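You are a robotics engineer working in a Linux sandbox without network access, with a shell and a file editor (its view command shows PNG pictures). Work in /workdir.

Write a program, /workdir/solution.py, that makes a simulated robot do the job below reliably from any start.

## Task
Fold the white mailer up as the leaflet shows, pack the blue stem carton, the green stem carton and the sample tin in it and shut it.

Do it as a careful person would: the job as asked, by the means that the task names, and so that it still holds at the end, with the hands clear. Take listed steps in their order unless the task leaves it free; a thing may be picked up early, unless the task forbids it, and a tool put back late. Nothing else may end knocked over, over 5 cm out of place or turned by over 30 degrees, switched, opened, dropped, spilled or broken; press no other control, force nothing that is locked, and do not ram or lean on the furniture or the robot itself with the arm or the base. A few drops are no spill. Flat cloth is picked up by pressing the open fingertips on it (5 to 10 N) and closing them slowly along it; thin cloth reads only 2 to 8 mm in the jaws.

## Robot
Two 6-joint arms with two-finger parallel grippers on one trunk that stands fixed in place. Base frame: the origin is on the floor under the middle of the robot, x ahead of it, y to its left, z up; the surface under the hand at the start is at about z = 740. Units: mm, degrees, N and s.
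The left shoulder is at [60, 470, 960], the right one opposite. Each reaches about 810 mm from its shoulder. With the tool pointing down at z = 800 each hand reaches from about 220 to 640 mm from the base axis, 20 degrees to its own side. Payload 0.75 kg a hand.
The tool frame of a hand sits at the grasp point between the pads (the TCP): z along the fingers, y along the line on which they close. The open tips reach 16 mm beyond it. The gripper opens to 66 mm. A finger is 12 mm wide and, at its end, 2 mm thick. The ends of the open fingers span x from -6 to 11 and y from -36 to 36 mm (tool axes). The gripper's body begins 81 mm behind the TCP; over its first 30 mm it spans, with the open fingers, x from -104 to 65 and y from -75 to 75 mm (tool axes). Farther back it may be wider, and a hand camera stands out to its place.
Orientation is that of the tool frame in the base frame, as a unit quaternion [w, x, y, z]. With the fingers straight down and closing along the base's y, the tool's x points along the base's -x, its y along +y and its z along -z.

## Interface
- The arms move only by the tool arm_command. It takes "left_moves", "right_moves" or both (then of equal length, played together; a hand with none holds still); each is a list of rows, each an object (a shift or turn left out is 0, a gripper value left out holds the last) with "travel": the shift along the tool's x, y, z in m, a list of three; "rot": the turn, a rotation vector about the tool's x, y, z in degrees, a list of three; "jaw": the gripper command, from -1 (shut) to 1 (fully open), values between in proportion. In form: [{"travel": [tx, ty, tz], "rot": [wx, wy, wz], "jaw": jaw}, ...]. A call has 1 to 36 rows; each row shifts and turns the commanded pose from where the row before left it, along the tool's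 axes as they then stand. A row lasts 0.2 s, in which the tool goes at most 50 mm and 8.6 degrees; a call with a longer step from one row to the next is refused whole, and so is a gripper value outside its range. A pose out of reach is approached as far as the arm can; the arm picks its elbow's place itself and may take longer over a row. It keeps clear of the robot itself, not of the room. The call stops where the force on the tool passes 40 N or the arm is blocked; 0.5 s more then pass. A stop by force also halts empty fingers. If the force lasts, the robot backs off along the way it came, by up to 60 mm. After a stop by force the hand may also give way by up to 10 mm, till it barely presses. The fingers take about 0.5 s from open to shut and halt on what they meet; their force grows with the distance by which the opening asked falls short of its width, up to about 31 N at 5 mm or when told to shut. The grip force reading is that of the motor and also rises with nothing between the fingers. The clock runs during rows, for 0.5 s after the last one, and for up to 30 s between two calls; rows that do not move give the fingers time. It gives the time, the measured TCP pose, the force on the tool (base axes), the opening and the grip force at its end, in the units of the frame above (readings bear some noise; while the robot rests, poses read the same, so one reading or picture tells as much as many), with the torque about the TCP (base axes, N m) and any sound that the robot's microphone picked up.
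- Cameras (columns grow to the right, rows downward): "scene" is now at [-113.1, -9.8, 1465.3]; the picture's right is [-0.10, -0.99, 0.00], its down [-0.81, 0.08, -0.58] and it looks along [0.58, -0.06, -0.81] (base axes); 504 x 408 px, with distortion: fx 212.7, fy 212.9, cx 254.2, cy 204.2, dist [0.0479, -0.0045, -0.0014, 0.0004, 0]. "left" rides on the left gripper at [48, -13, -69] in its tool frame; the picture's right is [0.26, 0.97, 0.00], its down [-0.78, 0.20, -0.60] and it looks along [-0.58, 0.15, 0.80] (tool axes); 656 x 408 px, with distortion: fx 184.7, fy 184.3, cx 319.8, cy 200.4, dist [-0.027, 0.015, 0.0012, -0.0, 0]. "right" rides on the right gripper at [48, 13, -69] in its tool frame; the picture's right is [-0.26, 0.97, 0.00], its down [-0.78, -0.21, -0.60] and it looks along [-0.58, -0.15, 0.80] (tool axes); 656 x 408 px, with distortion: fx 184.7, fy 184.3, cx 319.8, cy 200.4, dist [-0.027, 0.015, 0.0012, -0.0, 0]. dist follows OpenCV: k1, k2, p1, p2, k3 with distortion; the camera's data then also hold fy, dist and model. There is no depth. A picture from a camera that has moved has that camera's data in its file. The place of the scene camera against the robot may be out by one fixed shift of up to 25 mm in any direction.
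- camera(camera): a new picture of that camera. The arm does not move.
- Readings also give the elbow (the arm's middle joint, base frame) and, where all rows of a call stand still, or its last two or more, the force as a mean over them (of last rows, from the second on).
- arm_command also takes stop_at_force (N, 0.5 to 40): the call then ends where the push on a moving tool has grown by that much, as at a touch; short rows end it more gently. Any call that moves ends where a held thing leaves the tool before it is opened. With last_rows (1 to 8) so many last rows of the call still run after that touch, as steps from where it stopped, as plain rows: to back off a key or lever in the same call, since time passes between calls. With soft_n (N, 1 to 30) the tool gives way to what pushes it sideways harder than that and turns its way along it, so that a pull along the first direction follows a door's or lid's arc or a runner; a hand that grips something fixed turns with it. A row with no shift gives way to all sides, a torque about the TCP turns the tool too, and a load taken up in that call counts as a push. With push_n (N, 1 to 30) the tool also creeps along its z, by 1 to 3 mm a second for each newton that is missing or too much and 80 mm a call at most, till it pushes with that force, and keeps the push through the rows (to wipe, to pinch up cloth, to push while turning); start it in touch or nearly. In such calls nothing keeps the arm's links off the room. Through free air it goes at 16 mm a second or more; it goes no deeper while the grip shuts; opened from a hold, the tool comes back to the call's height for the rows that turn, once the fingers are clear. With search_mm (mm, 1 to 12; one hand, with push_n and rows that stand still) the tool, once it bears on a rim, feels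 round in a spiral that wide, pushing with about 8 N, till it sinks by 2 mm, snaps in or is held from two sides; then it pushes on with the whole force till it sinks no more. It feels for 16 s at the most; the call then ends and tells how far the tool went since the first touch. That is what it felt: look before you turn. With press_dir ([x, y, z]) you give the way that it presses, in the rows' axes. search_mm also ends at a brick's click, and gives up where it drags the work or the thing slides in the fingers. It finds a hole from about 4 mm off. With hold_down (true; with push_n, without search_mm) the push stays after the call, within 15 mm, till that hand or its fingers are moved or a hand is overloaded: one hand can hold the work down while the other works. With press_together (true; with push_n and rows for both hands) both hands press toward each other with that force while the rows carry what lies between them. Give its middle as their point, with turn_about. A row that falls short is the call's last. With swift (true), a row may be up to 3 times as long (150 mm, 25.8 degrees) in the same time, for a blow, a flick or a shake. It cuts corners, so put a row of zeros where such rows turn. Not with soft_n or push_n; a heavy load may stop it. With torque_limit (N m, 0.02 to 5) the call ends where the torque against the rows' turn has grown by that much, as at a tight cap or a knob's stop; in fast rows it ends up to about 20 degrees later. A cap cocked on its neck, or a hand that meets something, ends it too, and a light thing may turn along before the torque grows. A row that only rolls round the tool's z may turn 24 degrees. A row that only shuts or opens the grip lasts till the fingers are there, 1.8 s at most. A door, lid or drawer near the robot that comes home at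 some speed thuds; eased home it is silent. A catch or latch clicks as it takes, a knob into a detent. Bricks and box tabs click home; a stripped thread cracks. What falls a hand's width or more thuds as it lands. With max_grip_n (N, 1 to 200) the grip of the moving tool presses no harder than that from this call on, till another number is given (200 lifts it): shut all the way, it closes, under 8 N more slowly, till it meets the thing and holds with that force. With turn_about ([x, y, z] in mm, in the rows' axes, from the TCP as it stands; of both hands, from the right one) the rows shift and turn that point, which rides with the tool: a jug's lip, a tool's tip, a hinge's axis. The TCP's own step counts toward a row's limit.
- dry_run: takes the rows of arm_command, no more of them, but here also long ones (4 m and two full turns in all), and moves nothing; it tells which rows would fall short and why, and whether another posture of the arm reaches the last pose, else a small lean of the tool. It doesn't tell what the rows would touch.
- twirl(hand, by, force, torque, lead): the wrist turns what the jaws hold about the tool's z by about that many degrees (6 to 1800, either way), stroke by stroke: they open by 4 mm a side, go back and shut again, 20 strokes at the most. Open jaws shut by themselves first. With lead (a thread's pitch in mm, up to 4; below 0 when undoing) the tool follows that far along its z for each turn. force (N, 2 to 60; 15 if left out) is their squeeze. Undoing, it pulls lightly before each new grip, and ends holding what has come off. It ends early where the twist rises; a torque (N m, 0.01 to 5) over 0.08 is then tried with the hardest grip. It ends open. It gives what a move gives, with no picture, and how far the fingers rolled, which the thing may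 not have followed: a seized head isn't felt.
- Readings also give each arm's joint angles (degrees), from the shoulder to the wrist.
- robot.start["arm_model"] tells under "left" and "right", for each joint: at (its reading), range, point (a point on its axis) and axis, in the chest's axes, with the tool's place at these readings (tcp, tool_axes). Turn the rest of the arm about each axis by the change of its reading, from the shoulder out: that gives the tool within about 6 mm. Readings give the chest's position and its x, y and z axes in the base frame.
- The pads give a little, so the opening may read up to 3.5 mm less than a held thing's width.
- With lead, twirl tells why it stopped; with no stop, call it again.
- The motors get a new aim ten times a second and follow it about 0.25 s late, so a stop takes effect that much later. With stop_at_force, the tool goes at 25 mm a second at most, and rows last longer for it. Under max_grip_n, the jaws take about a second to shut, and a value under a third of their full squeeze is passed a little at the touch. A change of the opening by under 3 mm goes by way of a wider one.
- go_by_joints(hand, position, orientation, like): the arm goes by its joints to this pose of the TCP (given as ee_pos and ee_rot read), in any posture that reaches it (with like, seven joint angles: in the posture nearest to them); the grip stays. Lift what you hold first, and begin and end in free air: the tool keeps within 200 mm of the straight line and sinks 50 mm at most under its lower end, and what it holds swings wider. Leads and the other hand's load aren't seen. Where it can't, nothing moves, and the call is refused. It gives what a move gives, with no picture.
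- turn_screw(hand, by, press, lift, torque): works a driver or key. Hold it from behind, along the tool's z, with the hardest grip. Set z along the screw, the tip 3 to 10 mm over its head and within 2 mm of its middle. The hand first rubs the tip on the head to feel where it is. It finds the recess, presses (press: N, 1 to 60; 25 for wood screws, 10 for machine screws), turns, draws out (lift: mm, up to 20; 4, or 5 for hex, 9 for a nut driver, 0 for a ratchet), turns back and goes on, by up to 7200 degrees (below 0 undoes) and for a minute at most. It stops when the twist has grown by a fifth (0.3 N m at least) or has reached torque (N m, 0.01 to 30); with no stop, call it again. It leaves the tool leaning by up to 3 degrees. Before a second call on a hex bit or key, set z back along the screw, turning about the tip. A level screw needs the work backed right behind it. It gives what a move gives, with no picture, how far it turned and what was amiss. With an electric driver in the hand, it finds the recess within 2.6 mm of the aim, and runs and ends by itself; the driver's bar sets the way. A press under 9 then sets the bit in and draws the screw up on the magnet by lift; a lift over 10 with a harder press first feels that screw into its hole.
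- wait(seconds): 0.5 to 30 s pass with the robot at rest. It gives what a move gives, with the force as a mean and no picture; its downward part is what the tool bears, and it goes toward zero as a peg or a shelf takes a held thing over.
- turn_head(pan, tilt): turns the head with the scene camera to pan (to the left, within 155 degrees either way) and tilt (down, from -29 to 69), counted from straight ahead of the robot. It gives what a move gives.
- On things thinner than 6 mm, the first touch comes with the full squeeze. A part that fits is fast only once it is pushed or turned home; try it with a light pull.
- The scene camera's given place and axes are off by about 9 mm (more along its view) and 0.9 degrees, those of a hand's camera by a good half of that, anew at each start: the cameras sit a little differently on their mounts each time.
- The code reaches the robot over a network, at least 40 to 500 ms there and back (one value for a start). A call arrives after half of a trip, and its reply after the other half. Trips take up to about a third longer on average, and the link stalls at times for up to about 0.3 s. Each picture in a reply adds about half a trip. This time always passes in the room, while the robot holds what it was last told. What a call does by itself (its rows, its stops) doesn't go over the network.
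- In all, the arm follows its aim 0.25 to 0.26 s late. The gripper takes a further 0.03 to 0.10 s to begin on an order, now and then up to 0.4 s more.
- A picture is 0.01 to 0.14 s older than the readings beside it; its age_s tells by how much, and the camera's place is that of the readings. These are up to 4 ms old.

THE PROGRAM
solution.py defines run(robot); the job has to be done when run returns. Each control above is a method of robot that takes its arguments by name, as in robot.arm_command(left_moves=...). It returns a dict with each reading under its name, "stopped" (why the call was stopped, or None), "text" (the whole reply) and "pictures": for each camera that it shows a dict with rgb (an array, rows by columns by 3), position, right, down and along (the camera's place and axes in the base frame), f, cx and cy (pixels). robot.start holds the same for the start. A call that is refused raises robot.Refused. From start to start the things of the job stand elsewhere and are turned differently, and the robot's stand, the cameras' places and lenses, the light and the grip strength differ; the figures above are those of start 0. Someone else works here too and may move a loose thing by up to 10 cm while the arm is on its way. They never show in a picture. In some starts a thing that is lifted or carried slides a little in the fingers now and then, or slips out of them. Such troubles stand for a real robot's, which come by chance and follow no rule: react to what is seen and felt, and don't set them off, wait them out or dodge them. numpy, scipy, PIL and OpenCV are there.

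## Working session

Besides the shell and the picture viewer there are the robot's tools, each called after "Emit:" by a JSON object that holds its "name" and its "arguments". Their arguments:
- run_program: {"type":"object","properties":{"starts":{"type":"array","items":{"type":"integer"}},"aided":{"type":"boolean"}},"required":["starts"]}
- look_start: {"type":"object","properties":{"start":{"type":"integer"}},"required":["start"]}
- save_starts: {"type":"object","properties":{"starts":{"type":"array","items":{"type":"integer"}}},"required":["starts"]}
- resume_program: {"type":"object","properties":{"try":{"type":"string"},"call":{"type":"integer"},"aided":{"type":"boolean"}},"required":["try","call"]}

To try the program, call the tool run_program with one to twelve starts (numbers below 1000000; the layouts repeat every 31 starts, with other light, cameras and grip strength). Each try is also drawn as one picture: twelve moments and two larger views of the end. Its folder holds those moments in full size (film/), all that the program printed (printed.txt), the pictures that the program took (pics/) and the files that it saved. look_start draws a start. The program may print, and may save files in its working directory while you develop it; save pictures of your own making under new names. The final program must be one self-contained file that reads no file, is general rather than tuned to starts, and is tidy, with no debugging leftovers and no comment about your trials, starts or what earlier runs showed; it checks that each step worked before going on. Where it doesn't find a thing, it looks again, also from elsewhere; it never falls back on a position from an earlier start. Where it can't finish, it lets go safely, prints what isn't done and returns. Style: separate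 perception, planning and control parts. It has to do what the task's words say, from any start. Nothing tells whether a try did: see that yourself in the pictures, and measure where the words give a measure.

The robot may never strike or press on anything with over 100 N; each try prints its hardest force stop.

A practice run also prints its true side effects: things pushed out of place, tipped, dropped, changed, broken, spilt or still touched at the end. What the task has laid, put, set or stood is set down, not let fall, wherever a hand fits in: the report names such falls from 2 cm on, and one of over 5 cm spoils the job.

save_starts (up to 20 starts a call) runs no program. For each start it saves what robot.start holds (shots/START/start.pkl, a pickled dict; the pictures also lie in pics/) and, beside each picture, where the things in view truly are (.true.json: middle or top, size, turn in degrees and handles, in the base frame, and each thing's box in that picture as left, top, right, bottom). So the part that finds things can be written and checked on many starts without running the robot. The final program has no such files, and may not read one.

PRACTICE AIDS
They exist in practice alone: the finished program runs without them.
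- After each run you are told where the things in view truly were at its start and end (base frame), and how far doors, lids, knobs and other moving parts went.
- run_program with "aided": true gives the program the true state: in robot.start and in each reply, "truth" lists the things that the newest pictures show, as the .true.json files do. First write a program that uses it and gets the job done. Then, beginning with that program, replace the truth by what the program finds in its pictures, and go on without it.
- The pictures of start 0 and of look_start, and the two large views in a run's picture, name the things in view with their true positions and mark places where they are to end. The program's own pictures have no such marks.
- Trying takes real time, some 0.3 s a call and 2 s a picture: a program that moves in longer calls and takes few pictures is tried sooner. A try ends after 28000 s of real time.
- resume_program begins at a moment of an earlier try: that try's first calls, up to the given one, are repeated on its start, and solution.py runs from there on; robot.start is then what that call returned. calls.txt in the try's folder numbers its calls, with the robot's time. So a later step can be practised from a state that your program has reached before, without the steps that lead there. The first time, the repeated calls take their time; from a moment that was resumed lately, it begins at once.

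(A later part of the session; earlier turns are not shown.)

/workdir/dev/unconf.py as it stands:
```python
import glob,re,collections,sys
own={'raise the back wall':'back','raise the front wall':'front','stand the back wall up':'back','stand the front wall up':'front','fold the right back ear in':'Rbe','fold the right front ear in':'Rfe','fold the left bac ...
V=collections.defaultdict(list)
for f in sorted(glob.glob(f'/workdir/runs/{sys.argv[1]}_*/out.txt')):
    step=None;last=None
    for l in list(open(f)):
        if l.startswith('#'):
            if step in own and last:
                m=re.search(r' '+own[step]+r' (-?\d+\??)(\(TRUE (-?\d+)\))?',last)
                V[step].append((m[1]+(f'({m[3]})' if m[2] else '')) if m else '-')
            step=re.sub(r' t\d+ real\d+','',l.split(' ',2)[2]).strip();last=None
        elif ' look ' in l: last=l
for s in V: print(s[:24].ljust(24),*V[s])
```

Emit:
{"name": "run_program", "arguments": {"starts": [162,163,164,165,166,167], "aided": true}}

```text
start 162: the program ran to its end; ended at 1596 s after 753 calls; force stops 1, the hardest at 40 N; side effects: none; picture: runs/085_start162/film.png
truly, at the start (base frame, mm): white mailer middle [378.0, -164.0, 741.0], turned -84.0 degrees; blue stem carton middle [390.0, 145.0, 749.0], turned 8.0 degrees; white mailer inside top [382.0, -164.0, 743.0], turned -84.0 degrees; green stem carton middle [300.0, -434.0, 749.0], turned 37.0 degrees; sample tin middle [612.0, -297.0, 748.0], turned -123.0 degrees; white mailer right wall top middle [396.0, -318.0, 741.0], turned to 0.0 degrees (shut 90.0, open 0.0); white mailer right inner wall middle [399.0, -352.0, 741.0], turned to 0.0 degrees (shut 90.0, open 0.0); white mailer right outer wall middle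 [392.0, -283.0, 741.0], turned to -0.0 degrees (shut 90.0, open 0.0); white mailer right front ear middle [307.0, -282.0, 741.0], turned to -0.0 degrees (shut 90.0, open 0.0); white mailer left front ear middle [283.0, -65.0, 741.0], turned to -0.0 degrees (shut 90.0, open 0.0); white mailer left inner wall middle [357.0, 24.0, 741.0], turned to 0.0 degrees (shut 90.0, open 0.0); white mailer left wall top middle [361.0, -10.0, 741.0], turned to 0.0 degrees (shut 90.0, open 0.0); white mailer left outer wall middle [365.0, -45.0, 741.0], turned to -0.0 degrees (shut 90.0, open 0.0); white mailer right back ear middle [474.0, -263.0, 741.0], turned to 0.0 degrees (shut 90.0, open 0.0); white mailer front wall middle [294.0, -174.0, 741.0], turned to 0.0 degrees (shut 90.0, open 0.0); white mailer left back ear middle [450.0, -47.0, 741.0], turned to 0.0 degrees (shut 90.0, open 0.0)
truly, at the end (base frame, mm): white mailer middle [385.0, -10.0, 741.0], turned -90.0 degrees; white mailer inside top [389.0, -10.0, 743.0], turned -90.0 degrees; white mailer right wall top middle [385.0, -95.0, 805.0], turned to 84.1 degrees (shut 90.0, open 0.0); white mailer right outer wall middle [385.0, -99.0, 773.0], turned to 89.6 degrees (shut 90.0, open 0.0); white mailer right inner wall middle [385.0, -91.0, 774.0], turned to 95.2 degrees (shut 90.0, open 0.0); white mailer right lid wing middle [386.0, -87.0, 779.0], turned to 89.1 degrees (shut 90.0, open 0.0); white mailer left wall top middle [385.0, 75.0, 805.0], turned to 86.1 degrees (shut 90.0, open 0.0); white mailer left outer wall middle [385.0, 78.0, 773.0], turned to 89.6 degrees (shut 90.0, open 0.0); white mailer left inner wall middle [385.0, 71.0, 774.0], turned to 93.3 degrees (shut 90.0, open 0.0); white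 mailer left lid wing middle [386.0, 67.0, 779.0], turned to 89.0 degrees (shut 90.0, open 0.0); white mailer lid middle [385.0, -10.0, 802.0], turned to 91.2 degrees (shut 90.0, open 0.0); white mailer front wall middle [331.0, -10.0, 773.0], turned to 89.1 degrees (shut 90.0, open 0.0); white mailer tuck flap middle [334.0, -10.0, 772.0], turned to 88.4 degrees (shut 90.0, open 0.0)
truly, parts that move: white mailer right wall top turns from 90 (shut) to 0 (open) degrees: 0 at the start, 0 to 99.1 on the way, 84.1 at the end; white mailer right inner wall turns from 90 (shut) to 0 (open) degrees: 0 at the start, -0.1 to 104.4 on the way, 95.2 at the end; white mailer right outer wall turns from 90 (shut) to 0 (open) degrees: -0 at the start, -0.1 to 90.4 on the way, 89.6 at the end; white mailer right front ear turns from 90 (shut) to 0 (open) degrees: -0 at the start, -40.6 to 153.5 on the way, 89.5 at the end; white mailer left front ear turns from 90 (shut) to 0 (open) degrees: -0 at the start, -40.7 to 171.3 on the way, 89.5 at the end; white mailer left inner wall turns from 90 (shut) to 0 (open) degrees: 0 at the start, 0 to 109.5 on the way, 93.3 at the end; white mailer left wall top turns from 90 (shut) to 0 (open) degrees: 0 at the start, -0.3 to 99.1 on the way, 86.1 at the end; white mailer left outer wall turns from 90 (shut) to 0 (open) degrees: -0 at the start, -1.1 to 90.4 on the way, 89.6 at the end

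start 163: the program ran to its end; ended at 1609 s after 747 calls; force stops 0; side effects: none; picture: runs/085_start163/film.png
truly, at the start (base frame, mm): white mailer middle [340.0, -95.0, 741.0], turned -98.0 degrees; blue stem carton middle [369.0, 170.0, 749.0], turned 7.0 degrees; white mailer inside top [344.0, -95.0, 743.0], turned -98.0 degrees; green stem carton middle [343.0, -398.0, 749.0], turned 9.0 degrees; sample tin middle [441.0, -378.0, 748.0], turned -60.0 degrees; white mailer left front ear middle [272.0, 25.0, 741.0], turned to -0.0 degrees (shut 90.0, open 0.0); white mailer left outer wall middle [357.0, 24.0, 741.0], turned to -0.0 degrees (shut 90.0, open 0.0); white mailer front wall middle [255.0, -82.0, 741.0], turned to 0.0 degrees (shut 90.0, open 0.0); white mailer left wall top middle [362.0, 59.0, 741.0], turned to 0.0 degrees (shut 90.0, open 0.0); white mailer left inner wall middle [367.0, 93.0, 741.0], turned to 0.0 degrees (shut 90.0, open 0.0); white mailer left back ear middle [438.0, 1.0, 741.0], turned to 0.0 degrees (shut 90.0, open 0.0); white mailer back wall middle [425.0, -107.0, 741.0], turned to -0.0 degrees (shut 90.0, open 0.0); white mailer right front ear middle [241.0, -190.0, 741.0], turned to -0.0 degrees (shut 90.0, open 0.0); white mailer right inner wall middle [313.0, -282.0, 741.0], turned to 0.0 degrees (shut 90.0, open 0.0); white mailer right outer wall middle [323.0, -213.0, 741.0], turned to -0.0 degrees (shut 90.0, open 0.0); white mailer right wall top middle [318.0, -248.0, 741.0], turned to 0.0 degrees (shut 90.0, open 0.0)
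truly, at the end (base frame, mm): white mailer middle [400.0, -3.0, 742.0], turned -90.0 degrees; white mailer inside top [404.0, -3.0, 743.0], turned -90.0 degrees; white mailer right wall top middle [400.0, -88.0, 805.0], turned to 81.2 degrees (shut 90.0, open 0.0); white mailer left wall top middle [401.0, 82.0, 804.0], turned to 94.9 degrees (shut 90.0, open 0.0); white mailer right outer wall middle [400.0, -92.0, 773.0], turned to 89.6 degrees (shut 90.0, open 0.0); white mailer right inner wall middle [400.0, -85.0, 775.0], turned to 98.1 degrees (shut 90.0, open 0.0); white mailer left outer wall middle [401.0, 85.0, 773.0], turned to 89.6 degrees (shut 90.0, open 0.0); white mailer right lid wing middle [401.0, -79.0, 779.0], turned to 93.3 degrees (shut 90.0, open 0.0); white mailer left inner wall middle [401.0, 78.0, 773.0], turned to 84.4 degrees (shut 90.0, open 0.0); white mailer left lid wing middle [402.0, 74.0, 779.0], turned to 89.0 degrees (shut 90.0, open 0.0); white mailer lid middle [401.0, -3.0, 802.0], turned to 91.2 degrees (shut 90.0, open 0.0)
truly, parts that move: white mailer left front ear turns from 90 (shut) to 0 (open) degrees: -0 at the start, -41.2 to 166.6 on the way, 89.5 at the end; white mailer left outer wall turns from 90 (shut) to 0 (open) degrees: -0 at the start, -0.1 to 90.4 on the way, 89.6 at the end; white mailer front wall turns from 90 (shut) to 0 (open) degrees: 0 at the start, 0 to 152 on the way, 89.2 at the end; white mailer left wall top turns from 90 (shut) to 0 (open) degrees: 0 at the start, -0.1 to 99.2 on the way, 94.9 at the end; white mailer left inner wall turns from 90 (shut) to 0 (open) degrees: 0 at the start, 0 to 106.9 on the way, 84.4 at the end; white mailer left back ear turns from 90 (shut) to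 0 (open) degrees: 0 at the start, -71.9 to 146.1 on the way, 89.5 at the end; white mailer back wall turns from 90 (shut) to 0 (open) degrees: -0 at the start, -0 to 160.7 on the way, 91.2 at the end; white mailer right front ear turns from 90 (shut) to 0 (open) degrees: -0 at the start, -41.1 to 155.9 on the way, 89.5 at the end

start 164: the program ran to its end; ended at 1832 s after 774 calls; force stops 0; side effects: none; picture: runs/085_start164/film.png
truly, at the start (base frame, mm): white mailer middle [381.0, -150.0, 741.0], turned -86.0 degrees; blue stem carton middle [468.0, 126.0, 749.0], turned -10.0 degrees; white mailer inside top [385.0, -150.0, 743.0], turned -86.0 degrees; green stem carton middle [358.0, -437.0, 749.0], turned 27.0 degrees; sample tin middle [473.0, -394.0, 748.0], turned -112.0 degrees; white mailer left front ear middle [290.0, -48.0, 741.0], turned to -0.0 degrees (shut 90.0, open 0.0); white mailer left outer wall middle [373.0, -30.0, 741.0], turned to -0.0 degrees (shut 90.0, open 0.0); white mailer left wall top middle [370.0, 5.0, 741.0], turned to 0.0 degrees (shut 90.0, open 0.0); white mailer left inner wall middle [367.0, 39.0, 741.0], turned to 0.0 degrees (shut 90.0, open 0.0); white mailer front wall middle [296.0, -156.0, 741.0], turned to 0.0 degrees (shut 90.0, open 0.0); white mailer left back ear middle [457.0, -35.0, 741.0], turned to 0.0 degrees (shut 90.0, open 0.0); white mailer back wall middle [467.0, -144.0, 741.0], turned to -0.0 degrees (shut 90.0, open 0.0); white mailer right inner wall middle [395.0, -338.0, 741.0], turned to 0.0 degrees (shut 90.0, open 0.0); white mailer right front ear middle [306.0, -265.0, 741.0], turned to -0.0 degrees (shut 90.0, open 0.0); white mailer right wall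 top middle [393.0, -304.0, 741.0], turned to 0.0 degrees (shut 90.0, open 0.0); white mailer right outer wall middle [390.0, -270.0, 741.0], turned to -0.0 degrees (shut 90.0, open 0.0)
truly, at the end (base frame, mm): white mailer middle [390.0, -5.0, 742.0], turned -91.0 degrees; white mailer inside top [394.0, -5.0, 743.0], turned -91.0 degrees; white mailer right wall top middle [389.0, -90.0, 805.0], turned to 81.8 degrees (shut 90.0, open 0.0); white mailer right outer wall middle [388.0, -93.0, 773.0], turned to 89.6 degrees (shut 90.0, open 0.0); white mailer left wall top middle [392.0, 80.0, 804.0], turned to 95.0 degrees (shut 90.0, open 0.0); white mailer right inner wall middle [389.0, -86.0, 775.0], turned to 97.5 degrees (shut 90.0, open 0.0); white mailer right lid wing middle [390.0, -81.0, 779.0], turned to 93.0 degrees (shut 90.0, open 0.0); white mailer left outer wall middle [392.0, 84.0, 773.0], turned to 89.6 degrees (shut 90.0, open 0.0); white mailer left inner wall middle [392.0, 76.0, 773.0], turned to 84.4 degrees (shut 90.0, open 0.0); white mailer left lid wing middle [393.0, 72.0, 779.0], turned to 89.0 degrees (shut 90.0, open 0.0); white mailer lid middle [390.0, -5.0, 802.0], turned to 91.1 degrees (shut 90.0, open 0.0)
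truly, parts that move: white mailer left front ear turns from 90 (shut) to 0 (open) degrees: -0 at the start, -44.4 to 170.6 on the way, 89.5 at the end; white mailer left outer wall turns from 90 (shut) to 0 (open) degrees: -0 at the start, -2.1 to 90.4 on the way, 89.6 at the end; white mailer left wall top turns from 90 (shut) to 0 (open) degrees: 0 at the start, -0.2 to 99 on the way, 95 at the end; white mailer left inner wall turns from 90 (shut) to 0 (open) degrees: 0 at the start, -0.1 to 109 on the way, 84.4 at the end; white mailer front wall turns from 90 (shut) to 0 (open) degrees: 0 at the start, 0 to 152.9 on the way, 88.7 at the end; white mailer left back ear turns from 90 (shut) to 0 (open) degrees: 0 at the start, -65.1 to 153.6 on the way, 89.5 at the end; white mailer back wall turns from 90 (shut) to 0 (open) degrees: -0 at the start, -0 to 158.8 on the way, 91.2 at the end; white mailer right inner wall turns from 90 (shut) to 0 (open) degrees: 0 at the start, -0.3 to 109.2 on the way, 97.5 at the end

start 165: the program ran to its end; ended at 1684 s after 783 calls; force stops 1, the hardest at 40 N; side effects: none; picture: runs/085_start165/film.png
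truly, at the start (base frame, mm): white mailer middle [339.0, -121.0, 741.0], turned -123.0 degrees; blue stem carton middle [314.0, 95.0, 749.0], turned -14.0 degrees; white mailer inside top [342.0, -124.0, 743.0], turned -123.0 degrees; green stem carton middle [381.0, -454.0, 749.0], turned -7.0 degrees; sample tin middle [359.0, -377.0, 748.0], turned -71.0 degrees; white mailer left front ear middle [328.0, 16.0, 741.0], turned to -0.0 degrees (shut 90.0, open 0.0); white mailer front wall middle [268.0, -75.0, 741.0], turned to 0.0 degrees (shut 90.0, open 0.0); white mailer left outer wall middle [405.0, -21.0, 741.0], turned to -0.0 degrees (shut 90.0, open 0.0); white mailer left wall top middle [424.0, 8.0, 741.0], turned to 0.0 degrees (shut 90.0, open 0.0); white mailer left inner wall middle [442.0, 37.0, 741.0], turned to 0.0 degrees (shut 90.0, open 0.0); white mailer right front ear middle [209.0, -166.0, 741.0], turned to -0.0 degrees (shut 90.0, open 0.0); white mailer right back ear middle [350.0, -258.0, 741.0], turned to 0.0 degrees (shut 90.0, open 0.0); white mailer right inner wall middle [236.0, -280.0, 741.0], turned to 0.0 degrees (shut 90.0, open 0.0); white mailer left back ear middle [469.0, -76.0, 741.0], turned to 0.0 degrees (shut 90.0, open 0.0); white mailer right lid wing middle [426.0, -298.0, 741.0], turned to 0.0 degrees (shut 90.0, open 0.0); white mailer back wall middle [411.0, -168.0, 741.0], turned to -0.0 degrees (shut 90.0, open 0.0)
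truly, at the end (base frame, mm): white mailer middle [392.0, -4.0, 741.0], turned -94.0 degrees; white mailer inside top [396.0, -4.0, 743.0], turned -94.0 degrees; white mailer right wall top middle [387.0, -89.0, 805.0], turned to 82.8 degrees (shut 90.0, open 0.0); white mailer left wall top middle [398.0, 82.0, 804.0], turned to 94.9 degrees (shut 90.0, open 0.0); white mailer right outer wall middle [387.0, -92.0, 773.0], turned to 89.6 degrees (shut 90.0, open 0.0); white mailer left outer wall middle [398.0, 85.0, 773.0], turned to 89.6 degrees (shut 90.0, open 0.0); white mailer right inner wall middle [387.0, -85.0, 774.0], turned to 96.5 degrees (shut 90.0, open 0.0); white mailer right lid wing middle [388.0, -81.0, 779.0], turned to 89.1 degrees (shut 90.0, open 0.0); white mailer left inner wall middle [397.0, 78.0, 773.0], turned to 85.0 degrees (shut 90.0, open 0.0); white mailer left lid wing middle [398.0, 74.0, 779.0], turned to 88.4 degrees (shut 90.0, open 0.0); white mailer lid middle [392.0, -4.0, 802.0], turned to 91.2 degrees (shut 90.0, open 0.0)
truly, parts that move: white mailer left front ear turns from 90 (shut) to 0 (open) degrees: -0 at the start, -43.1 to 166 on the way, 89.5 at the end; white mailer front wall turns from 90 (shut) to 0 (open) degrees: 0 at the start, 0 to 152.6 on the way, 88.9 at the end; white mailer left outer wall turns from 90 (shut) to 0 (open) degrees: -0 at the start, -0.1 to 90.4 on the way, 89.6 at the end; white mailer left wall top turns from 90 (shut) to 0 (open) degrees: 0 at the start, -0.2 to 98.5 on the way, 94.9 at the end; white mailer left inner wall turns from 90 (shut) to 0 (open) degrees: 0 at the start, 0 to 109.4 on the way, 85 at the end; white mailer right front ear turns from 90 (shut) to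 0 (open) degrees: -0 at the start, -43.1 to 155.6 on the way, 89.5 at the end; white mailer right back ear turns from 90 (shut) to 0 (open) degrees: 0 at the start, -70.6 to 143.9 on the way, 89.5 at the end; white mailer right inner wall turns from 90 (shut) to 0 (open) degrees: 0 at the start, 0 to 109.6 on the way, 96.5 at the end

start 166: the program ran to its end; ended at 1556 s after 770 calls; force stops 0; side effects: none; picture: runs/085_start166/film.png
truly, at the start (base frame, mm): white mailer middle [334.0, -135.0, 741.0], turned -99.0 degrees; blue stem carton middle [322.0, 172.0, 749.0], turned -1.0 degrees; white mailer inside top [338.0, -135.0, 743.0], turned -99.0 degrees; green stem carton middle [437.0, -445.0, 749.0], turned -12.0 degrees; sample tin middle [471.0, -348.0, 748.0], turned -68.0 degrees; white mailer left front ear middle [267.0, -14.0, 741.0], turned to -0.0 degrees (shut 90.0, open 0.0); white mailer left outer wall middle [352.0, -16.0, 741.0], turned to -0.0 degrees (shut 90.0, open 0.0); white mailer left wall top middle [357.0, 18.0, 741.0], turned to 0.0 degrees (shut 90.0, open 0.0); white mailer left inner wall middle [363.0, 52.0, 741.0], turned to 0.0 degrees (shut 90.0, open 0.0); white mailer front wall middle [249.0, -121.0, 741.0], turned to 0.0 degrees (shut 90.0, open 0.0); white mailer left back ear middle [433.0, -40.0, 741.0], turned to 0.0 degrees (shut 90.0, open 0.0); white mailer back wall middle [418.0, -148.0, 741.0], turned to -0.0 degrees (shut 90.0, open 0.0); white mailer right front ear middle [234.0, -229.0, 741.0], turned to -0.0 degrees (shut 90.0, open 0.0); white mailer left lid wing middle [517.0, -62.0, 741.0], turned to 0.0 degrees (shut 90.0, open 0.0); white mailer right inner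 wall middle [304.0, -321.0, 741.0], turned to 0.0 degrees (shut 90.0, open 0.0); white mailer right outer wall middle [315.0, -253.0, 741.0], turned to -0.0 degrees (shut 90.0, open 0.0)
truly, at the end (base frame, mm): white mailer middle [388.0, -8.0, 742.0], turned -89.0 degrees; white mailer inside top [392.0, -8.0, 743.0], turned -89.0 degrees; white mailer right wall top middle [390.0, -93.0, 805.0], turned to 82.8 degrees (shut 90.0, open 0.0); white mailer right outer wall middle [390.0, -96.0, 773.0], turned to 89.6 degrees (shut 90.0, open 0.0); white mailer left wall top middle [386.0, 77.0, 804.0], turned to 94.9 degrees (shut 90.0, open 0.0); white mailer right inner wall middle [390.0, -89.0, 774.0], turned to 96.5 degrees (shut 90.0, open 0.0); white mailer right lid wing middle [392.0, -85.0, 779.0], turned to 89.1 degrees (shut 90.0, open 0.0); white mailer left outer wall middle [386.0, 81.0, 773.0], turned to 89.6 degrees (shut 90.0, open 0.0); white mailer left inner wall middle [386.0, 74.0, 773.0], turned to 85.0 degrees (shut 90.0, open 0.0); white mailer left lid wing middle [389.0, 70.0, 779.0], turned to 88.4 degrees (shut 90.0, open 0.0); white mailer lid middle [390.0, -8.0, 802.0], turned to 92.4 degrees (shut 90.0, open 0.0)
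truly, parts that move: white mailer left front ear turns from 90 (shut) to 0 (open) degrees: -0 at the start, -44.3 to 170.8 on the way, 89.5 at the end; white mailer left outer wall turns from 90 (shut) to 0 (open) degrees: -0 at the start, -0.6 to 90.5 on the way, 89.6 at the end; white mailer left wall top turns from 90 (shut) to 0 (open) degrees: 0 at the start, 0 to 98.8 on the way, 94.9 at the end; white mailer left inner wall turns from 90 (shut) to 0 (open) degrees: 0 at the start, -0.1 to 109.1 on the way, 85 at the end; white mailer front wall turns from 90 (shut) to 0 (open) degrees: 0 at the start, 0 to 153 on the way, 88.2 at the end; white mailer left back ear turns from 90 (shut) to 0 (open) degrees: 0 at the start, -68 to 152.4 on the way, 89.4 at the end; white mailer back wall turns from 90 (shut) to 0 (open) degrees: -0 at the start, -0 to 159.7 on the way, 90 at the end; white mailer right front ear turns from 90 (shut) to 0 (open) degrees: -0 at the start, -44.3 to 151.3 on the way, 89.5 at the end

start 167: the program ran to its end; ended at 1492 s after 743 calls; force stops 0; side effects: none; picture: runs/085_start167/film.png
truly, at the start (base frame, mm): white mailer middle [351.0, -87.0, 741.0], turned -65.0 degrees; blue stem carton middle [393.0, 169.0, 749.0], turned -14.0 degrees; white mailer inside top [354.0, -85.0, 743.0], turned -65.0 degrees; green stem carton middle [367.0, -424.0, 749.0], turned 25.0 degrees; sample tin middle [579.0, -274.0, 748.0], turned -68.0 degrees; white mailer right front ear middle [321.0, -221.0, 741.0], turned to -0.0 degrees (shut 90.0, open 0.0); white mailer left back ear middle [380.0, 48.0, 741.0], turned to 0.0 degrees (shut 90.0, open 0.0); white mailer left outer wall middle [299.0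, 22.0, 741.0], turned to -0.0 degrees (shut 90.0, open 0.0); white mailer left wall top middle [285.0, 53.0, 741.0], turned to 0.0 degrees (shut 90.0, open 0.0); white mailer right inner wall middle [431.0, -258.0, 741.0], turned to 0.0 degrees (shut 90.0, open 0.0); white mailer left inner wall middle [270.0, 84.0, 741.0], turned to 0.0 degrees (shut 90.0, open 0.0); white mailer right wall top middle [416.0, -227.0, 741.0], turned to 0.0 degrees (shut 90.0, open 0.0); white mailer right outer wall middle [402.0, -195.0, 741.0], turned to -0.0 degrees (shut 90.0, open 0.0); white mailer left lid wing middle [461.0, 76.0, 741.0], turned to 0.0 degrees (shut 90.0, open 0.0); white mailer back wall middle [428.0, -50.0, 741.0], turned to -0.0 degrees (shut 90.0, open 0.0); white mailer left front ear middle [228.0, -24.0, 741.0], turned to -0.0 degrees (shut 90.0, open 0.0)
truly, at the end (base frame, mm): white mailer middle [393.0, -18.0, 741.0], turned -91.0 degrees; white mailer inside top [397.0, -18.0, 743.0], turned -91.0 degrees; white mailer right wall top middle [391.0, -103.0, 805.0], turned to 82.0 degrees (shut 90.0, open 0.0); white mailer right outer wall middle [391.0, -107.0, 773.0], turned to 89.6 degrees (shut 90.0, open 0.0); white mailer right inner wall middle [391.0, -99.0, 774.0], turned to 97.3 degrees (shut 90.0, open 0.0); white mailer right lid wing middle [392.0, -95.0, 779.0], turned to 89.1 degrees (shut 90.0, open 0.0); white mailer left wall top middle [395.0, 67.0, 804.0], turned to 93.7 degrees (shut 90.0, open 0.0); white mailer left outer wall middle [395.0, 70.0, 773.0], turned to 89.6 degrees (shut 90.0, open 0.0); white mailer left inner wall middle [395.0, 64.0, 773.0], turned to 86.6 degrees (shut 90.0, open 0.0); white mailer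 left lid wing middle [396.0, 60.0, 779.0], turned to 87.9 degrees (shut 90.0, open 0.0); white mailer lid middle [393.0, -18.0, 802.0], turned to 91.2 degrees (shut 90.0, open 0.0); white mailer front wall middle [338.0, -17.0, 773.0], turned to 89.1 degrees (shut 90.0, open 0.0); white mailer tuck flap middle [341.0, -17.0, 772.0], turned to 88.4 degrees (shut 90.0, open 0.0)
truly, parts that move: white mailer right front ear turns from 90 (shut) to 0 (open) degrees: -0 at the start, -41.5 to 151 on the way, 89.5 at the end; white mailer left back ear turns from 90 (shut) to 0 (open) degrees: 0 at the start, -70.5 to 150.5 on the way, 89.5 at the end; white mailer left outer wall turns from 90 (shut) to 0 (open) degrees: -0 at the start, -0.1 to 90.4 on the way, 89.6 at the end; white mailer left wall top turns from 90 (shut) to 0 (open) degrees: 0 at the start, -0.3 to 99.1 on the way, 93.7 at the end; white mailer right inner wall turns from 90 (shut) to 0 (open) degrees: 0 at the start, -0.3 to 108.3 on the way, 97.3 at the end; white mailer left inner wall turns from 90 (shut) to 0 (open) degrees: 0 at the start, -0.1 to 108.9 on the way, 86.6 at the end; white mailer right wall top turns from 90 (shut) to 0 (open) degrees: 0 at the start, 0 to 99.5 on the way, 82 at the end; white mailer right outer wall turns from 90 (shut) to 0 (open) degrees: -0 at the start, -0.2 to 90.4 on the way, 89.6 at the end
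```

```bash
cd /workdir; cat s; echo; cat r; echo; ./s 085 | cut -c1-220 | head -80; python3 dev/unconf.py 085 | cut -c1-200 | head -60
```

```text
#!/bin/bash
# s RUN: compact step summary
for d in /workdir/runs/${1}_*; do echo "== ${d##*/}"; grep -v "look\|spot\|far -\|click" $d/out.txt | sed -E 's/ t[0-9]+ real[0-9]*//; s/the //g; s/stopped in row [0-9]+ //; s/: force on tool.*/ 40N/; s/: held thing.*/ held/; s/Trouble while trying to [^:]*/TROUBLE/; s/ (stem carton|wall|ear in|flap)//g; s/^# //; s/right/R/g; s/left/L/g; s/fold //; s/sample //' | grep -v "put green aside\|put tin aside\|find mailer" | cut -c1-130 | tr '\n' '|' ; echo; done; date +%T

#!/bin/bash
# r RUN: troubles and repeats
cd /workdir
grep -H "Trouble\|STOP\|route short\|EXC" runs/${1}_*/out.txt | grep -v "held thing" | sed -E 's/runs.[0-9]+_start//; s/.out.txt//; s/stopped in row [0-9]+ //; s/the force on the tool.*/40N/; s/while trying to//' | cut -c1-150
for d in runs/${1}_*; do echo -n "${d##*start}: "; grep "^# " $d/out.txt | sed -E 's/^# [0-9]+ //; s/ t[0-9]+ real.*//' | uniq -dc | tr -s ' \n' ' '; grep -c RECENTRE $d/out.txt | tr '\n' ' '; tail -1 $d/out.txt | cut -c1-60; done; date +%T

== 085_start162
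67 put blue aside|90 lay blank straight|118 raise back|STOP 131 (L hand) 40N|  extra back|156 raise front|  extra front|195 stand back up|  extra back|227 stand front up|  extra front|250 R back|  extra R back ear|274 R 
== 085_start163
67 put blue aside|91 lay blank straight|112 raise back|  extra back|150 raise front|  extra front|191 stand back up|  extra back|220 stand front up|  extra front|243 R back|  extra R back ear|267 R front|  extra R front 
== 085_start164
69 put blue aside|90 lay blank straight|118 raise back|  extra back|154 raise front|  extra front|195 stand back up|  extra back|225 stand front up|  extra front|247 R back|  extra R back ear|271 R front|  extra R front 
== 085_start165
68 put blue aside|91 lay blank straight|124 raise back|STOP 130 (L hand) 40N|TROUBLE: a hand met more force than it may|  at ['do:63', 'raise_wall:156', 'hold_down:207', 'move:216', 'follow:213', 'play:189', 'send:141']|
== 085_start166
68 put blue aside|92 lay blank straight|113 raise back|  extra back|150 raise front|  extra front|190 stand back up|  extra back|222 stand front up|  extra front|244 R back|  extra R back ear|268 R front|  extra R front 
== 085_start167
67 put blue aside|90 lay blank straight|116 raise back|  extra back|152 raise front|  extra front|191 stand back up|  extra back|224 stand front up|  extra front|247 R back|  extra R back ear|271 R front|  extra R front 
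07:54:46
raise the back wall      48 47 48 - 47 47 48
raise the front wall     53 53 54 53 53 53
stand the back wall up   95 96 95 95 95 96
stand the front wall up  89 89 90 89 90 89
fold the right back ear  85 87 84 84 83 85
fold the right front ear 89 90 90 90 87 87
lock the right side wall 89 89 89 89 89 89
fold the left back ear i 92 83 88 86 88 86
fold the left front ear  100 97 100 96 100 96
lock the left side wall  89 89 89 88 89 89
bend the lid back        -47 -43 -44 -43 -45 -46?
crease the tuck flap     67 74 68 69 65 62
fold the left wing in    87 88 87 87 87 86
fold the right wing in   85 87 93 86 92 88 86 86
lower the lid            46 45 47 47 47 45
tuck the flap in         93 94 94 93 94 93
press the lid home       92 91 94(91) 94 93 91
```

```bash
cd /workdir && ./r 085; for d in runs/085_*; do echo "== $d"; grep -A1 "  extra" $d/out.txt | grep -v "^--" | paste - - | sed -E 's/@[-0-9.,]+//' | cut -c1-150; grep "!!" $d/out.txt | grep -v far; done | head -150
```

```text
162:STOP 131 (left hand): 40N
165:STOP 130 (left hand): 40N
165:Trouble  raise the back wall: a hand met more force than it may
167:  !! route short right 5 4
162: 1 # 753 ALL DONE t1596 real2179
163:  2 fold the right wing in 0 # 747 ALL DONE t1609 real2267
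164:  2 fold the right wing in 1 # 774 ALL DONE t1832 real2444
165:  2 raise the back wall 1 # 783 ALL DONE t1684 real2355
166: 1 # 770 ALL DONE t1556 real2203
167: 0 # 743 ALL DONE t1492 real2184
07:54:51
== runs/085_start162
  extra back	156 look 0.97  err 4,-5,0 back 48 Rbe 16
  extra front	195 look 0.95  err 4,-5,-0 front 53 Rfe 18
  extra back	227 look 0.93  err 4,-4,-0 front 49 back 95 Lbe -20?(TRUE -32) Rbe -32
  extra front	250 look 0.91  err 4,-4,-1 front 89 back 92 Lfe -18 Rfe -17
  extra right back ear	274 look 0.89  err 3,-4,-0 front 89 back 79 Rbe 85
  extra right front ear	289 look 0.84  err 4,-4,-1 front 76 back 79 Rfe 89
  extra right outer	324 look 0.90  err 4,-4,-0 front 90 back 88 Router 33
  extra right outer	347 look 0.88  err 4,-4,-0 Router 89
  extra left back ear	390 look 0.81  err 5,-3,-1 TILT 2 Lbe 92
  extra left front ear	410 look 0.83  err 4,-4,-0 TILT 1 Lfe 100
  extra left outer	429 look 0.79  err 5,-4,-1 Louter 33
  extra left outer	454 look 0.88  err 6,-5,-1 Louter 89
  extra lid	494 look 0.87  err 5,-4,0 lid -47 Rtop 80(TRUE 84)
  extra tuck	620 look 0.74  err 6,-5,-0 lid 2 tuck 67 Lwing -4? Rtop 80?(TRUE 84)
  extra left wing	639 look 0.82  err 5,-5,-0 lid -9 Lwing 87
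  extra right wing	674 look 0.83  err 4,-4,-1 lid -9 Rwing 85
  extra lid	705 look 0.87  err 4,-4,-0 lid 46 Rtop 81(TRUE 84)
  extra lid	723 look 0.79  err 4,-3,-0 front 93(TRUE 89) lid 93 tuck 84(TRUE 88) Ltop 82(TRUE 86) Linner 97?(TRUE 94) Rwing 85?(TRUE 89) Rtop 80(TRUE 
  extra lid	745 look 0.96  err 5,-5,-0 front 89 lid 92 tuck 86 Ltop 81(TRUE 86) Linner 97?(TRUE 93) Rwing 85?(TRUE 89) Rtop 79(TRUE 84)
  !! 465 left joint step [ 2.  2.  3. 21.  5. 22.] pitch 15
== runs/085_start163
  extra back	150 look 0.98  err -3,1,-0 back 47 Rbe 16?
  extra front	191 look 0.92  err -3,0,0 front 53 Rfe 20(TRUE 16)
  extra back	220 look 0.85  err -3,1,0 front 48 back 96 Lbe -20?(TRUE -35) Rbe -36
  extra front	243 look 0.87  err -3,0,-0 front 89 back 90 Lfe -20? Rfe -19
  extra right back ear	267 look 0.84  err -3,1,-0 front 89 back 80 Rbe 87
  extra right front ear	282 look 0.82  err -3,1,0 front 74 back 80 Rfe 90
  extra right outer	319 look 0.79  err -3,1,0 front 91 back 89 Router 34
  extra right outer	344 look 0.79  err -3,0,-0 Router 89
  extra left back ear	376 look 0.87  err -2,1,0 Lbe 83
  extra left front ear	391 look 0.86  err -1,1,0 Lfe 97
  extra left outer	410 look 0.84  err -1,1,1 Louter 33
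  extra left outer	433 look 0.84  err -1,0,1 Louter 89
  extra lid	469 look 0.87  err -1,0,1 lid -43
  extra tuck	594 look 0.66  err 1,1,1 lid 1 tuck 74 Lwing -2
  extra left wing	618 look 0.78  err -1,1,1 lid -4 Lwing 88
  extra right wing	653 look 0.66  err 0,1,-1 lid -1(TRUE -6) Rwing 87
  extra right wing	671 look 0.77  err -1,2,-0 lid -2(TRUE -6) Rwing 93
  extra lid	699 look 0.85  err -2,1,0 lid 45 Ltop 81?(TRUE 95) Linner 98?(TRUE 85)
  extra lid	717 look 0.90  err -3,1,0 lid 94 tuck 83(TRUE 88) Ltop 81(TRUE 95) Linner 98?(TRUE 84)
  extra lid	739 look 0.90  err -2,0,-0 lid 91 tuck 85 Ltop 80(TRUE 95) Linner 98?(TRUE 84)
  !! 446 left joint step [ 2.  2.  3. 23.  5. 24.] pitch 11
== runs/085_start164
  extra back	154 look 0.96  err -0,-4,-1 back 48 Rbe 17
  extra front	195 look 0.94  err -1,-5,-1 front 54 Rfe 16
  extra back	225 look 0.91  err -0,-4,-0 front 50 back 95 Lbe -20?(TRUE -32) Rbe -31
  extra front	247 look 0.91  err -2,-4,-1 front 90 back 92 Lfe -20 Rfe -20
  extra right back ear	271 look 0.89  err -0,-4,-1 front 90 back 79 Rbe 84
  extra right front ear	286 look 0.82  err -2,-5,-1 front 74 back 80 Rfe 90
  extra right outer	321 look 0.88  err -1,-5,-0 front 90 back 88 Router 33
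  extra right outer	346 look 0.84  err -1,-4,-0 Router 89
  extra left back ear	376 look 0.89  err 0,-3,-0 TILT 1 Lbe 88
  extra left front ear	421 look 0.90  err -0,-4,-1 TILT 1 Lfe 100
  extra left outer	440 look 0.89  err 1,-5,0 Louter 33
  extra left outer	463 look 0.88  err 1,-5,-0 Louter 89
  extra lid	497 look 0.87  err 1,-4,0 lid -44
  extra left wing	638 look 0.81  err 0,-4,-0 lid -3 Lwing 87 Ltop 83(TRUE 80)
  extra right wing	672 look 0.81  err 0,-4,-1 lid -5 Ltop 83?(TRUE 80) Rwing 86
  extra right wing	695 look 0.83  err 1,-4,-1 lid -7 Rwing 92
  extra lid	726 look 0.87  err -0,-4,-1 lid 47 Ltop 83?(TRUE 95) Linner 98?(TRUE 85)
  extra lid	744 look 0.94  err -1,-4,-0 lid 94 tuck 84 Ltop 83(TRUE 95) Linner 98?(TRUE 84)
  extra lid	766 look 0.88  err -0,-4,-1 lid 94(TRUE 91) tuck 83(TRUE 88) Ltop 83(TRUE 95) Linner 98?(TRUE 84)
  !! 474 left joint step [ 2.  2.  3. 20.  5. 21.] pitch 15
== runs/085_start165
  extra back	191 look 0.99  err -5,2,-0 back 47 Rbe 17
  extra front	231 look 0.95  err -5,2,-0 front 53 Rfe 17
  extra back	260 look 0.94  err -6,2,1 front 49 back 95 Lbe -20?(TRUE -34) Rbe -34
  extra front	282 look 0.90  err -5,2,1 front 89 back 90 Lfe -19 Rfe -19
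  extra right back ear	306 look 0.90  err -5,2,1 front 89 back 79 Rbe 84
  extra right front ear	321 look 0.82  err -5,3,1 front 74 back 80 Rfe 90
  extra right outer	356 look 0.89  err -5,2,1 front 90 back 87 Router 35
  extra right outer	381 look 0.83  err -5,2,-0 Router 89
  extra left back ear	413 look 0.88  err -3,2,1 TILT 1 Lbe 86
  extra left front ear	428 look 0.88  err -4,2,0 Lfe 96
  extra left outer	447 look 0.84  err -3,1,1 Louter 33
  extra left outer	470 look 0.77  err -2,0,2 Louter 88
  extra lid	536 look 0.87  err -4,2,1 TILT 1 lid -43
  extra tuck	650 look 0.70  err 2,2,1 front 83(TRUE 88) lid 6 tuck 69 Lwing -0 Rinner 102?(TRUE 97)
  extra left wing	669 look 0.66  err 1,2,0 front 83(TRUE 89) lid -1 Lwing 87 Rinner 102?(TRUE 97)
  extra right wing	704 look 0.74  err -2,2,-0 lid -3 Ltop 80?(TRUE 84) Rwing 88 Rinner 101(TRUE 97)
  extra lid	735 look 0.87  err -4,3,1 lid 47 Ltop 81?(TRUE 93) Linner 97?(TRUE 87) Rtop 86(TRUE 83)
  extra lid	753 look 0.93  err -5,3,1 lid 93 tuck 84 Ltop 81(TRUE 95) Linner 97?(TRUE 85)
  extra lid	775 look 0.90  err -5,2,1 lid 94 tuck 83(TRUE 88) Ltop 81(TRUE 95) Linner 97?(TRUE 85) Rinner 101?(TRUE 96)
  !! 505 left joint step [ 2.  2.  3. 20.  5. 21.] pitch 13
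== runs/085_start166
  extra back	150 look 0.99  err -0,0,-0 back 47 Rbe 16?
  extra front	190 look 0.95  err 0,0,0 front 53 Rfe 16
  extra back	222 look 0.95  err 1,0,-0 front 49 back 95 Lbe -20?(TRUE -32) Rbe -32
  extra front	244 look 0.92  err -0,0,0 front 90 back 90 Lfe -20? Rfe -20
  extra right back ear	268 look 0.93  err 1,0,0 front 89 back 79 Rbe 83
  extra right front ear	283 look 0.88  err 0,0,0 front 76 back 79 Rfe 87
  extra right outer	318 look 0.92  err 1,0,0 front 90 back 87 Router 33
  extra right outer	343 look 0.91  err 1,0,-1 Router 89
  extra left back ear	380 look 0.87  err 1,-0,-1 TILT 2 Lbe 88
  extra left front ear	395 look 0.91  err 1,0,0 TILT 1 Lfe 100
  extra left outer	414 look 0.90  err 2,0,0 Louter 34
  extra left outer	439 look 0.86  err 2,-1,0 Louter 89
  extra lid	476 look 0.91  err 1,1,0 lid -45
  extra tuck	642 look 0.75  err 2,-0,1 lid 7 tuck 65 Lwing -11
  extra left wing	661 look 0.82  err 1,-0,-1 lid -5 Lwing 87
  extra right wing	695 look 0.86  err 1,0,-1 lid -4 Rwing 86
  extra lid	723 look 0.86  err 1,1,-0 lid 47 Ltop 81?(TRUE 94) Linner 96?(TRUE 87)
  extra lid	740 look 0.87  err 1,1,0 lid 94 tuck 82 Ltop 82(TRUE 95) Linner 96?(TRUE 85)
  extra lid	762 look 0.89  err 1,0,-0 lid 93 tuck 85 Ltop 81(TRUE 95) Linner 96?(TRUE 85)
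  !! 449 left joint step [ 2.  2.  3. 29.  6. 31.] pitch 11
== runs/085_start167
  extra back	152 look 0.98  err 2,4,1 back 48 Rbe 13
  extra front	191 look 0.94  err 1,4,-0 front 53 Rfe 18
  extra back	224 look 0.94  err 2,5,0 front 49 back 96 Lbe -20?(TRUE -35) Rbe -35
  extra front	247 look 0.91  err 2,5,1 front 89 back 90 Lfe -18 Rfe -19
  extra right back ear	271 look 0.88  err 2,5,1 front 89 back 79 Rbe 85
  extra right front ear	286 look 0.87  err 2,5,1 front 77 back 79 Rfe 87
  extra right outer	322 look 0.87  err 2,4,0 front 90 back 89 Router 33
  extra right outer	352 look 0.89  err 3,4,0 Router 89
  extra left back ear	384 look 0.86  err 3,4,1 TILT 1 Lbe 86 Rinner 96(TRUE 99)
  extra left front ear	399 look 0.85  err 3,4,0 Lfe 96 Rinner 95(TRUE 99)
  extra left outer	418 look 0.83  err 3,4,1 Louter 33
  extra left outer	442 look 0.85  err 3,3,1 Louter 89
  extra lid	478 look 0.86  err 4,4,1 lid -46?
  extra tuck	604 look 0.62  err 4,5,1 lid 7 tuck 62 Lwing -4?
  extra left wing	623 look 0.74  err 3,4,0 lid -3 Lwing 86
  extra right wing	665 look 0.83  err 3,6,-0 lid -4 Rwing 86
  extra lid	696 look 0.86  err 3,5,0 lid 45 Ltop 82?(TRUE 91) Linner 97?(TRUE 90)
  extra lid	735 look 0.89  err 2,4,0 lid 91 tuck 87 Ltop 81(TRUE 94) Linner 97?(TRUE 87) Rwing 86?(TRUE 89)
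  !! 456 left joint step [ 2.  2.  3. 24.  5. 25.] pitch 11
  !! route short right 5 4
```

```bash
cd /workdir && cat src/55_folds.py
```

```text
# ======================================================================
# Planning: the folds
# ======================================================================
# Spots, leans and headings are given as for the right hand.

WAY = {"front": -1, "back": 1}


class Stroke:
    """The way of shut fingers that push a panel round its crease.

    Tables give, against the panel's angle, the spot that is touched, the hand's lean, the
    share of the folding force that the arm aims ahead for, and how other creases give way.
    """

    def __init__(self, mailer, hand, name, spots, leans, effort, giving=(), face=-1):
        self.mailer, self.hand, self.name, self.face = mailer, hand, name, face
        self.spots, self.leans, self.effort, self.giving = spots, leans, effort, dict(giving)

    def spot(self, angle):
        return blend(self.spots, angle) * (SIDE[self.hand], 1)

    def state(self, angle):
        others = {name: blend(table, angle) for name, table in self.giving.items()}
        return self.mailer.changed({self.name: angle, **others})

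    def pose(self, angle):
        rotation = leaning(self.hand, *blend(self.leans, angle))
        return touching(self.state(angle), self.name, self.spot(angle), rotation, self.face)

    def force(self, angle):
        share = -self.face * blend(self.effort, angle)
        return share * folding_force(self.state(angle), self.name, self.name, self.spot(angle))


def wall_stroke(mailer, wall):
    if wall == "back":
        return Stroke(mailer, "right", wall, {0: (10, 110)}, {0: (22, 20, 180)}, {0: 1})
    return Stroke(mailer, "right", wall, {0: (-42, -108)}, {0: (12, -50, 180)}, {60: 0, 100: 1, 135: 1.2, 150: 1.3})


def ear_stroke(mailer, hand, wall):
    name = f"{hand} {wall} ear"
    leans = {"back": {0: (50, 5, 152), 90: (48, -6, 160), 148: (46, -17, 155)},
             "front": {0: (38, 10, 170), 90: (42, -5, 185), 148: (25, 0, 180)}}[wall]
    sway = {min(mailer[name], 20): mailer[wall], 40: 93, 90: 89, 148: 80} if mailer[name] < 40 else {0: mailer[wall]}
    # The fingers climb on a front ear, which keeps its lower edge from jamming on the floor.
    spots = {"back": {0: (123, 80)}, "front": {-15: (124, -69), 70: (123, -82), 110: (123, -80)}}[wall]
    return Stroke(mailer, hand, name, spots, leans, {0: 0, 140: 1.4}, {wall: sway})


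def wing_stroke(mailer, hand):
    name = f"{hand} wing"
    sway = {0: 0, 15: 9, 60: 6, 90: 0, 140: -7} if mailer[name] < 30 else {mailer[name]: 0, 140: -7}
    return Stroke(mailer, hand, name, {0: (118, 160)}, {0: (55, 28, 180), 90: (55, 10, 180), 148: (58, 0, 180)},
                  {0: 0, 40: 1}, {"lid": {angle: mailer["lid"] + by for angle, by in sway.items()}})


def lid_back_stroke(mailer, hand):
    return Stroke(mailer, hand, "lid", {0: (55, 200)}, {-65: (36, -60, 300), 0: (42, -90, 320)}, {-15: 1, 0: 0}, face=1)


def lid_down_stroke(mailer, hand):
    return Stroke(mailer, hand, "lid", {0: (26, 210)}, {0: (62, 19, 270), 60: (25, 10, 270)}, {0: 0, 10: 1})


def wall_angle(mailer, wall, hand_pose):
    """The angle at which a wall stands when the fingertips bear on its outer face."""
    _, y, z = (inverse(mailer.frame) @ hand_pose)[:3, 3]
    return bearing((WAY[wall] * y - FLOOR_Y, z)) + 2.7


def viewpoint(mailer, hand, high=False):
    """A hand's pose from which its camera sees the walls or, once the tuck flap is creased, the lid."""
    if mailer["tuck"] > 40:
        x, y, z, *lean = (130, -85, 180, 55, -10) if high else (180, -55, 145, 60, 14)
    elif high:
        x, y, z, *lean = 150, -50, 180, 35, -10
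    else:
        x, y, z, *lean = 190, 0, 150 if 40 < mailer[f"{hand} outer"] < 80 else 110, 35, 0
    return mailer.frame @ pose((SIDE[hand] * x, y, z), leaning(hand, *lean))


def at_edge(mailer, name, angle, press, opening, twist=8.0, roll=0.0):
    """The hand's pose with the pad of its outer finger against the free edge of an ear or a side."""
    hand, part = name.split()[:2]
    spot, way = ((220, -4), 1) if part == "outer" else ((135.1, WAY[part] * 75), -1)
    edge, outward = np.r_[spot, -HALF_THICK] * (SIDE[hand], 1, 1), SIDE[hand] * X_AXIS
    rotation = turn(X_AXIS * way * roll) @ turn(SIDE[hand] * UP * way * twist) @ leaning(hand, 6, 0, 270)
    depth = np.clip(apply(mailer.panel_frames()[name], edge)[2] - TABLE_Z, 0, 12)
    point = apply(mailer.changed({name: angle}).panel_frames()[name], edge - press * outward)
    return backed(fingertip_at(point, mailer.frame[:3, :3] @ rotation, opening, mailer.frame[:3, :3] @ outward), -depth)


def edge_path(mailer, name, last, press, opening):
    """Poses that carry a free edge up.

    The fingertip catches the edge by one corner only.  Just off the table it rocks,
    so that its other corner steps down past the edge and takes it over.
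    """
    low = mailer[name] + (9 if "ear" in name else 4)
    states = [(low, 8, 0), (low, 8, 16), (low, -8, 16)] + [(angle, -3, 10) for angle in angles_between(low + 7, last)]
    return [at_edge(mailer, name, angle, press, opening, twist, roll) for angle, twist, roll in states]


WEDGE_STANCE = attitude((-1.45, 0, -1), -Y_AXIS)
WEDGE_Y = {"front": -109, "back": 103}


def wedging(mailer, x, y, z):
    """The right hand's pose with the tip of its lower finger at a point, ready to slide under the card."""
    return mailer.frame @ fingertip_at(np.array((x, y, z), float), WEDGE_STANCE, FULL_OPENING, -UP)


def prying(mailer, wall, angle, x):
    """The right hand's pose with its lower finger behind a rising wall."""
    rotation = turn(X_AXIS * WAY[wall] * 0.6 * max(0, angle - 15)) @ WEDGE_STANCE
    return touching(mailer.changed({wall: angle}), wall, (x, WEDGE_Y[wall]), rotation, opening=FULL_OPENING)


def laying_back_wall(mailer):
    """Poses that hook the right hand behind the lid and lay it over with the back wall, and their pushes."""
    def hook(back, gap=13):
        frame = mailer.changed({"back": back, "lid": mailer["lid"] + (back - first) / 5}).panel_frames()["tuck"]
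        lean = blend({40: (58, HOME["yaw"] - mailer["yaw"] - 26), 90: (32, 0)}, back)
        rotation = mailer.frame[:3, :3] @ leaning("right", *lean)
        return pose(apply(frame, (48, 279.2, -HALF_THICK)) + 36 * rotation[:, 2] + gap * mailer.frame[:3, 1], rotation)

    first = mailer["back"]
    path = [hook(first, 26)] + [hook(back) for back in angles_between(first, max(first, 90), 15)]
    path += [touching(mailer.changed({"back": back, "lid": lid}), name, (10, y), leaning("right", 22, 20))
             for back, lid, name, y in ((115, 8, "tuck", 234), (124, 8, "lid", 204), (134, 6, "lid", 164),
                                        (141, 3, "lid", 129), (143, 0, "back", 110))]
    return path, np.outer([0] * (len(path) - 4) + [1, 2, 4, 6], -UP)


UPRIGHT = {"front": 95, "back": 89}  # a lid that leans forward has its wings in the way of the rising sides


def righting(mailer, hand, wall, angle, gap=0.0):
    """A hand's pose with its fingertips behind a wall that leans outward, or behind the lid on it."""
    name, spot, lean = {"front": ("front", (55, -110, -5.5), (30, 0, 180)),
                        "back": ("lid", (62, 215, -9.5), (42, 10, 180))}[wall]
    point = apply(mailer.changed({wall: angle}).panel_frames()[name], np.multiply(spot, (SIDE[hand], 1, 1)) - gap * UP)
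    return pose(point, mailer.frame[:3, :3] @ leaning(hand, *lean))


def with_side(mailer, hand, outer, hem):
    return mailer.changed({f"{hand} outer": outer, f"{hand} top": hem / 2, f"{hand} inner": hem / 2})


def rolling(mailer, hand, outer, hem):
    """Pose and opening with one fingertip on the inner wall and the other behind the outer wall."""
    frame = inverse(mailer.frame) @ with_side(mailer, hand, outer, hem).panel_frames()[f"{hand} inner"]
    tip = apply(frame, (SIDE[hand] * 204, -7, -HALF_THICK - np.interp(hem, (0, 90), (2, 1))))
    tilt = np.interp(outer + hem, (190, 260), (22, 0))
    span = (FLOOR_X + HALF_THICK + WALL * np.cos(outer * RAD) - abs(tip[0])) / np.cos(tilt * RAD)
    opening = FULL_OPENING if hem < 90 else min(FULL_OPENING, span)
    rotation = turn(X_AXIS * 11) @ leaning(hand, tilt, 0, np.interp(outer, (35, 60, 90), (50, 73, 90)))
    return mailer.frame @ fingertip_at(tip, rotation, opening, -SIDE[hand] * X_AXIS), opening


def rolling_force(mailer, hand, hem):
    inner = f"{hand} inner"
    force = folding_force(with_side(mailer, hand, 90, hem), inner, inner, (SIDE[hand] * 204, 0))
    return force if hem <= 90 else force * UP


def hooking_side(mailer, hand, outer):
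    """A hand's pose with its inner finger outside the free edge of a side that stands half up."""
    outward = SIDE[hand] * mailer.frame[:3, 0]
    frame = mailer.changed({f"{hand} outer": outer}).panel_frames()[f"{hand} inner"]
    edge = apply(frame, (SIDE[hand] * 220, 0, -HALF_THICK))
    return fingertip_at(edge + outward - 22 * UP, rolling(mailer, hand, outer, 0)[0][:3, :3], FULL_OPENING, -outward)


def standing_side_up(mailer, hand, hem):
    """Poses and openings that bring a half raised side upright, whether its inner wall is still flat or half rolled."""
    outer = mailer[f"{hand} outer"]
    if hem < 70:
        path = [(hooking_side(mailer, hand, angle), FULL_OPENING) for angle in angles_between(outer, 75, 12)]
    else:
        path = [rolling(mailer, hand, angle, max(hem, 180 - angle)) for angle in angles_between(outer, 82, 12)]
    start = shifted(path[0][0], 11 * SIDE[hand] * mailer.frame[:3, 0]), path[0][1]
    return [start] + path + [rolling(mailer, hand, 90, hem + 10)]


def clamping_side(mailer, hand, x, tilt):
    """A hand's pose with its fingertips on both faces of a rolled side wall, low down but clear of the floor."""
    return mailer.frame @ pose((SIDE[hand] * x, -7, 10), turn(X_AXIS * 11) @ leaning(hand, tilt, 0, 90))


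# Spot, lean and opening of a hand on top of a finished side wall.
ON_SIDE_WALL = (81.5, -18), (28, 0, 180), 48
BEFORE_WING = (81, -24), (36, 5, 180), 36
BESIDE_LID = (84, 0), (42, 0, 270), 0
STEEP_ON_SIDE = (84, -24), (25, 0, 90), 0


def pressing_side(mailer, hand, hold):
    spot, lean, opening = hold
    return shifted(pressing(mailer, hand, spot, leaning(hand, *lean), opening), (WALL - 0.5) * UP)


def astride_front(mailer, hand, height):
    """A hand's pose with its fingertips on both sides of the front wall; higher up it leans away from the lid."""
    rotation = turn(X_AXIS * min(16, 0.45 * height)) @ leaning(hand, 18, 0, 180)
    y = -FLOOR_Y - height * np.cos(mailer["front"] * RAD) + min(3, height / 10)
    return shifted(pressing(mailer, hand, (-12, y), rotation, 0), height * UP)


def pinching_tuck(mailer, hand, lid, tuck, depth=30):
    """A hand's pose with the tuck flap between its fingers, which reach in from the side."""
    frame = mailer.changed({"lid": lid, "tuck": tuck}).panel_frames()["tuck"]
    return frame @ pose((SIDE[hand] * (72 - depth), 260, 0), attitude(-SIDE[hand] * X_AXIS, Y_AXIS))


# Angles of the lid and the tuck flap, the finger's depth on the flap, and the hand's tilt.
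TUCKING = [(50, 95, 34, 14), (51, 108, 34, 16), (52, 117, 34, 18),
           (58, 115, 33, 20), (63, 111, 30, 22), (68, 106, 25, 22)]
LID_PRESS_OPENING = 50.0


def straddling(mailer, hand, lid, tuck, depth, tilt):
    """Pose, opening and push with one fingertip on the lid and the other that far down the tuck flap."""
    state = mailer.changed({"lid": lid, "tuck": tuck})
    frames, spot = state.panel_frames(), (SIDE[hand] * 20, PANELS["tuck"].pivot[1] + depth)
    rotation = mailer.frame[:3, :3] @ leaning(hand, tilt, -90, 180)
    across, normal = mailer.frame[:3, :3] @ turn(X_AXIS * tilt) @ Y_AXIS, frames["lid"][:3, 2]
    tip = apply(frames["tuck"], (*spot, -HALF_THICK))
    opening = (apply(frames["lid"], (0, 200, -HALF_THICK)) - tip) @ normal / (across @ normal)
    push = (0.7 * folding_force(state, "tuck", "tuck", spot)
            + np.clip((lid - 50) / 20, 0, 1) * folding_force(state, "lid", "lid", (0, 175)))
    return pose(tip + across * opening / 2, rotation), opening, push


def pressing_lid(mailer, hand, angle):
    """A hand's pose with its rear finger on the lid and the other in front of the mailer."""
    y, tilt = blend({72: (190, 18), 80: (203, 14), 86: (205, 10)}, angle)
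    return touching(mailer.changed({"lid": angle}), "lid", (SIDE[hand] * 20, y), leaning(hand, tilt, -90, 180),
                    opening=LID_PRESS_OPENING)
```

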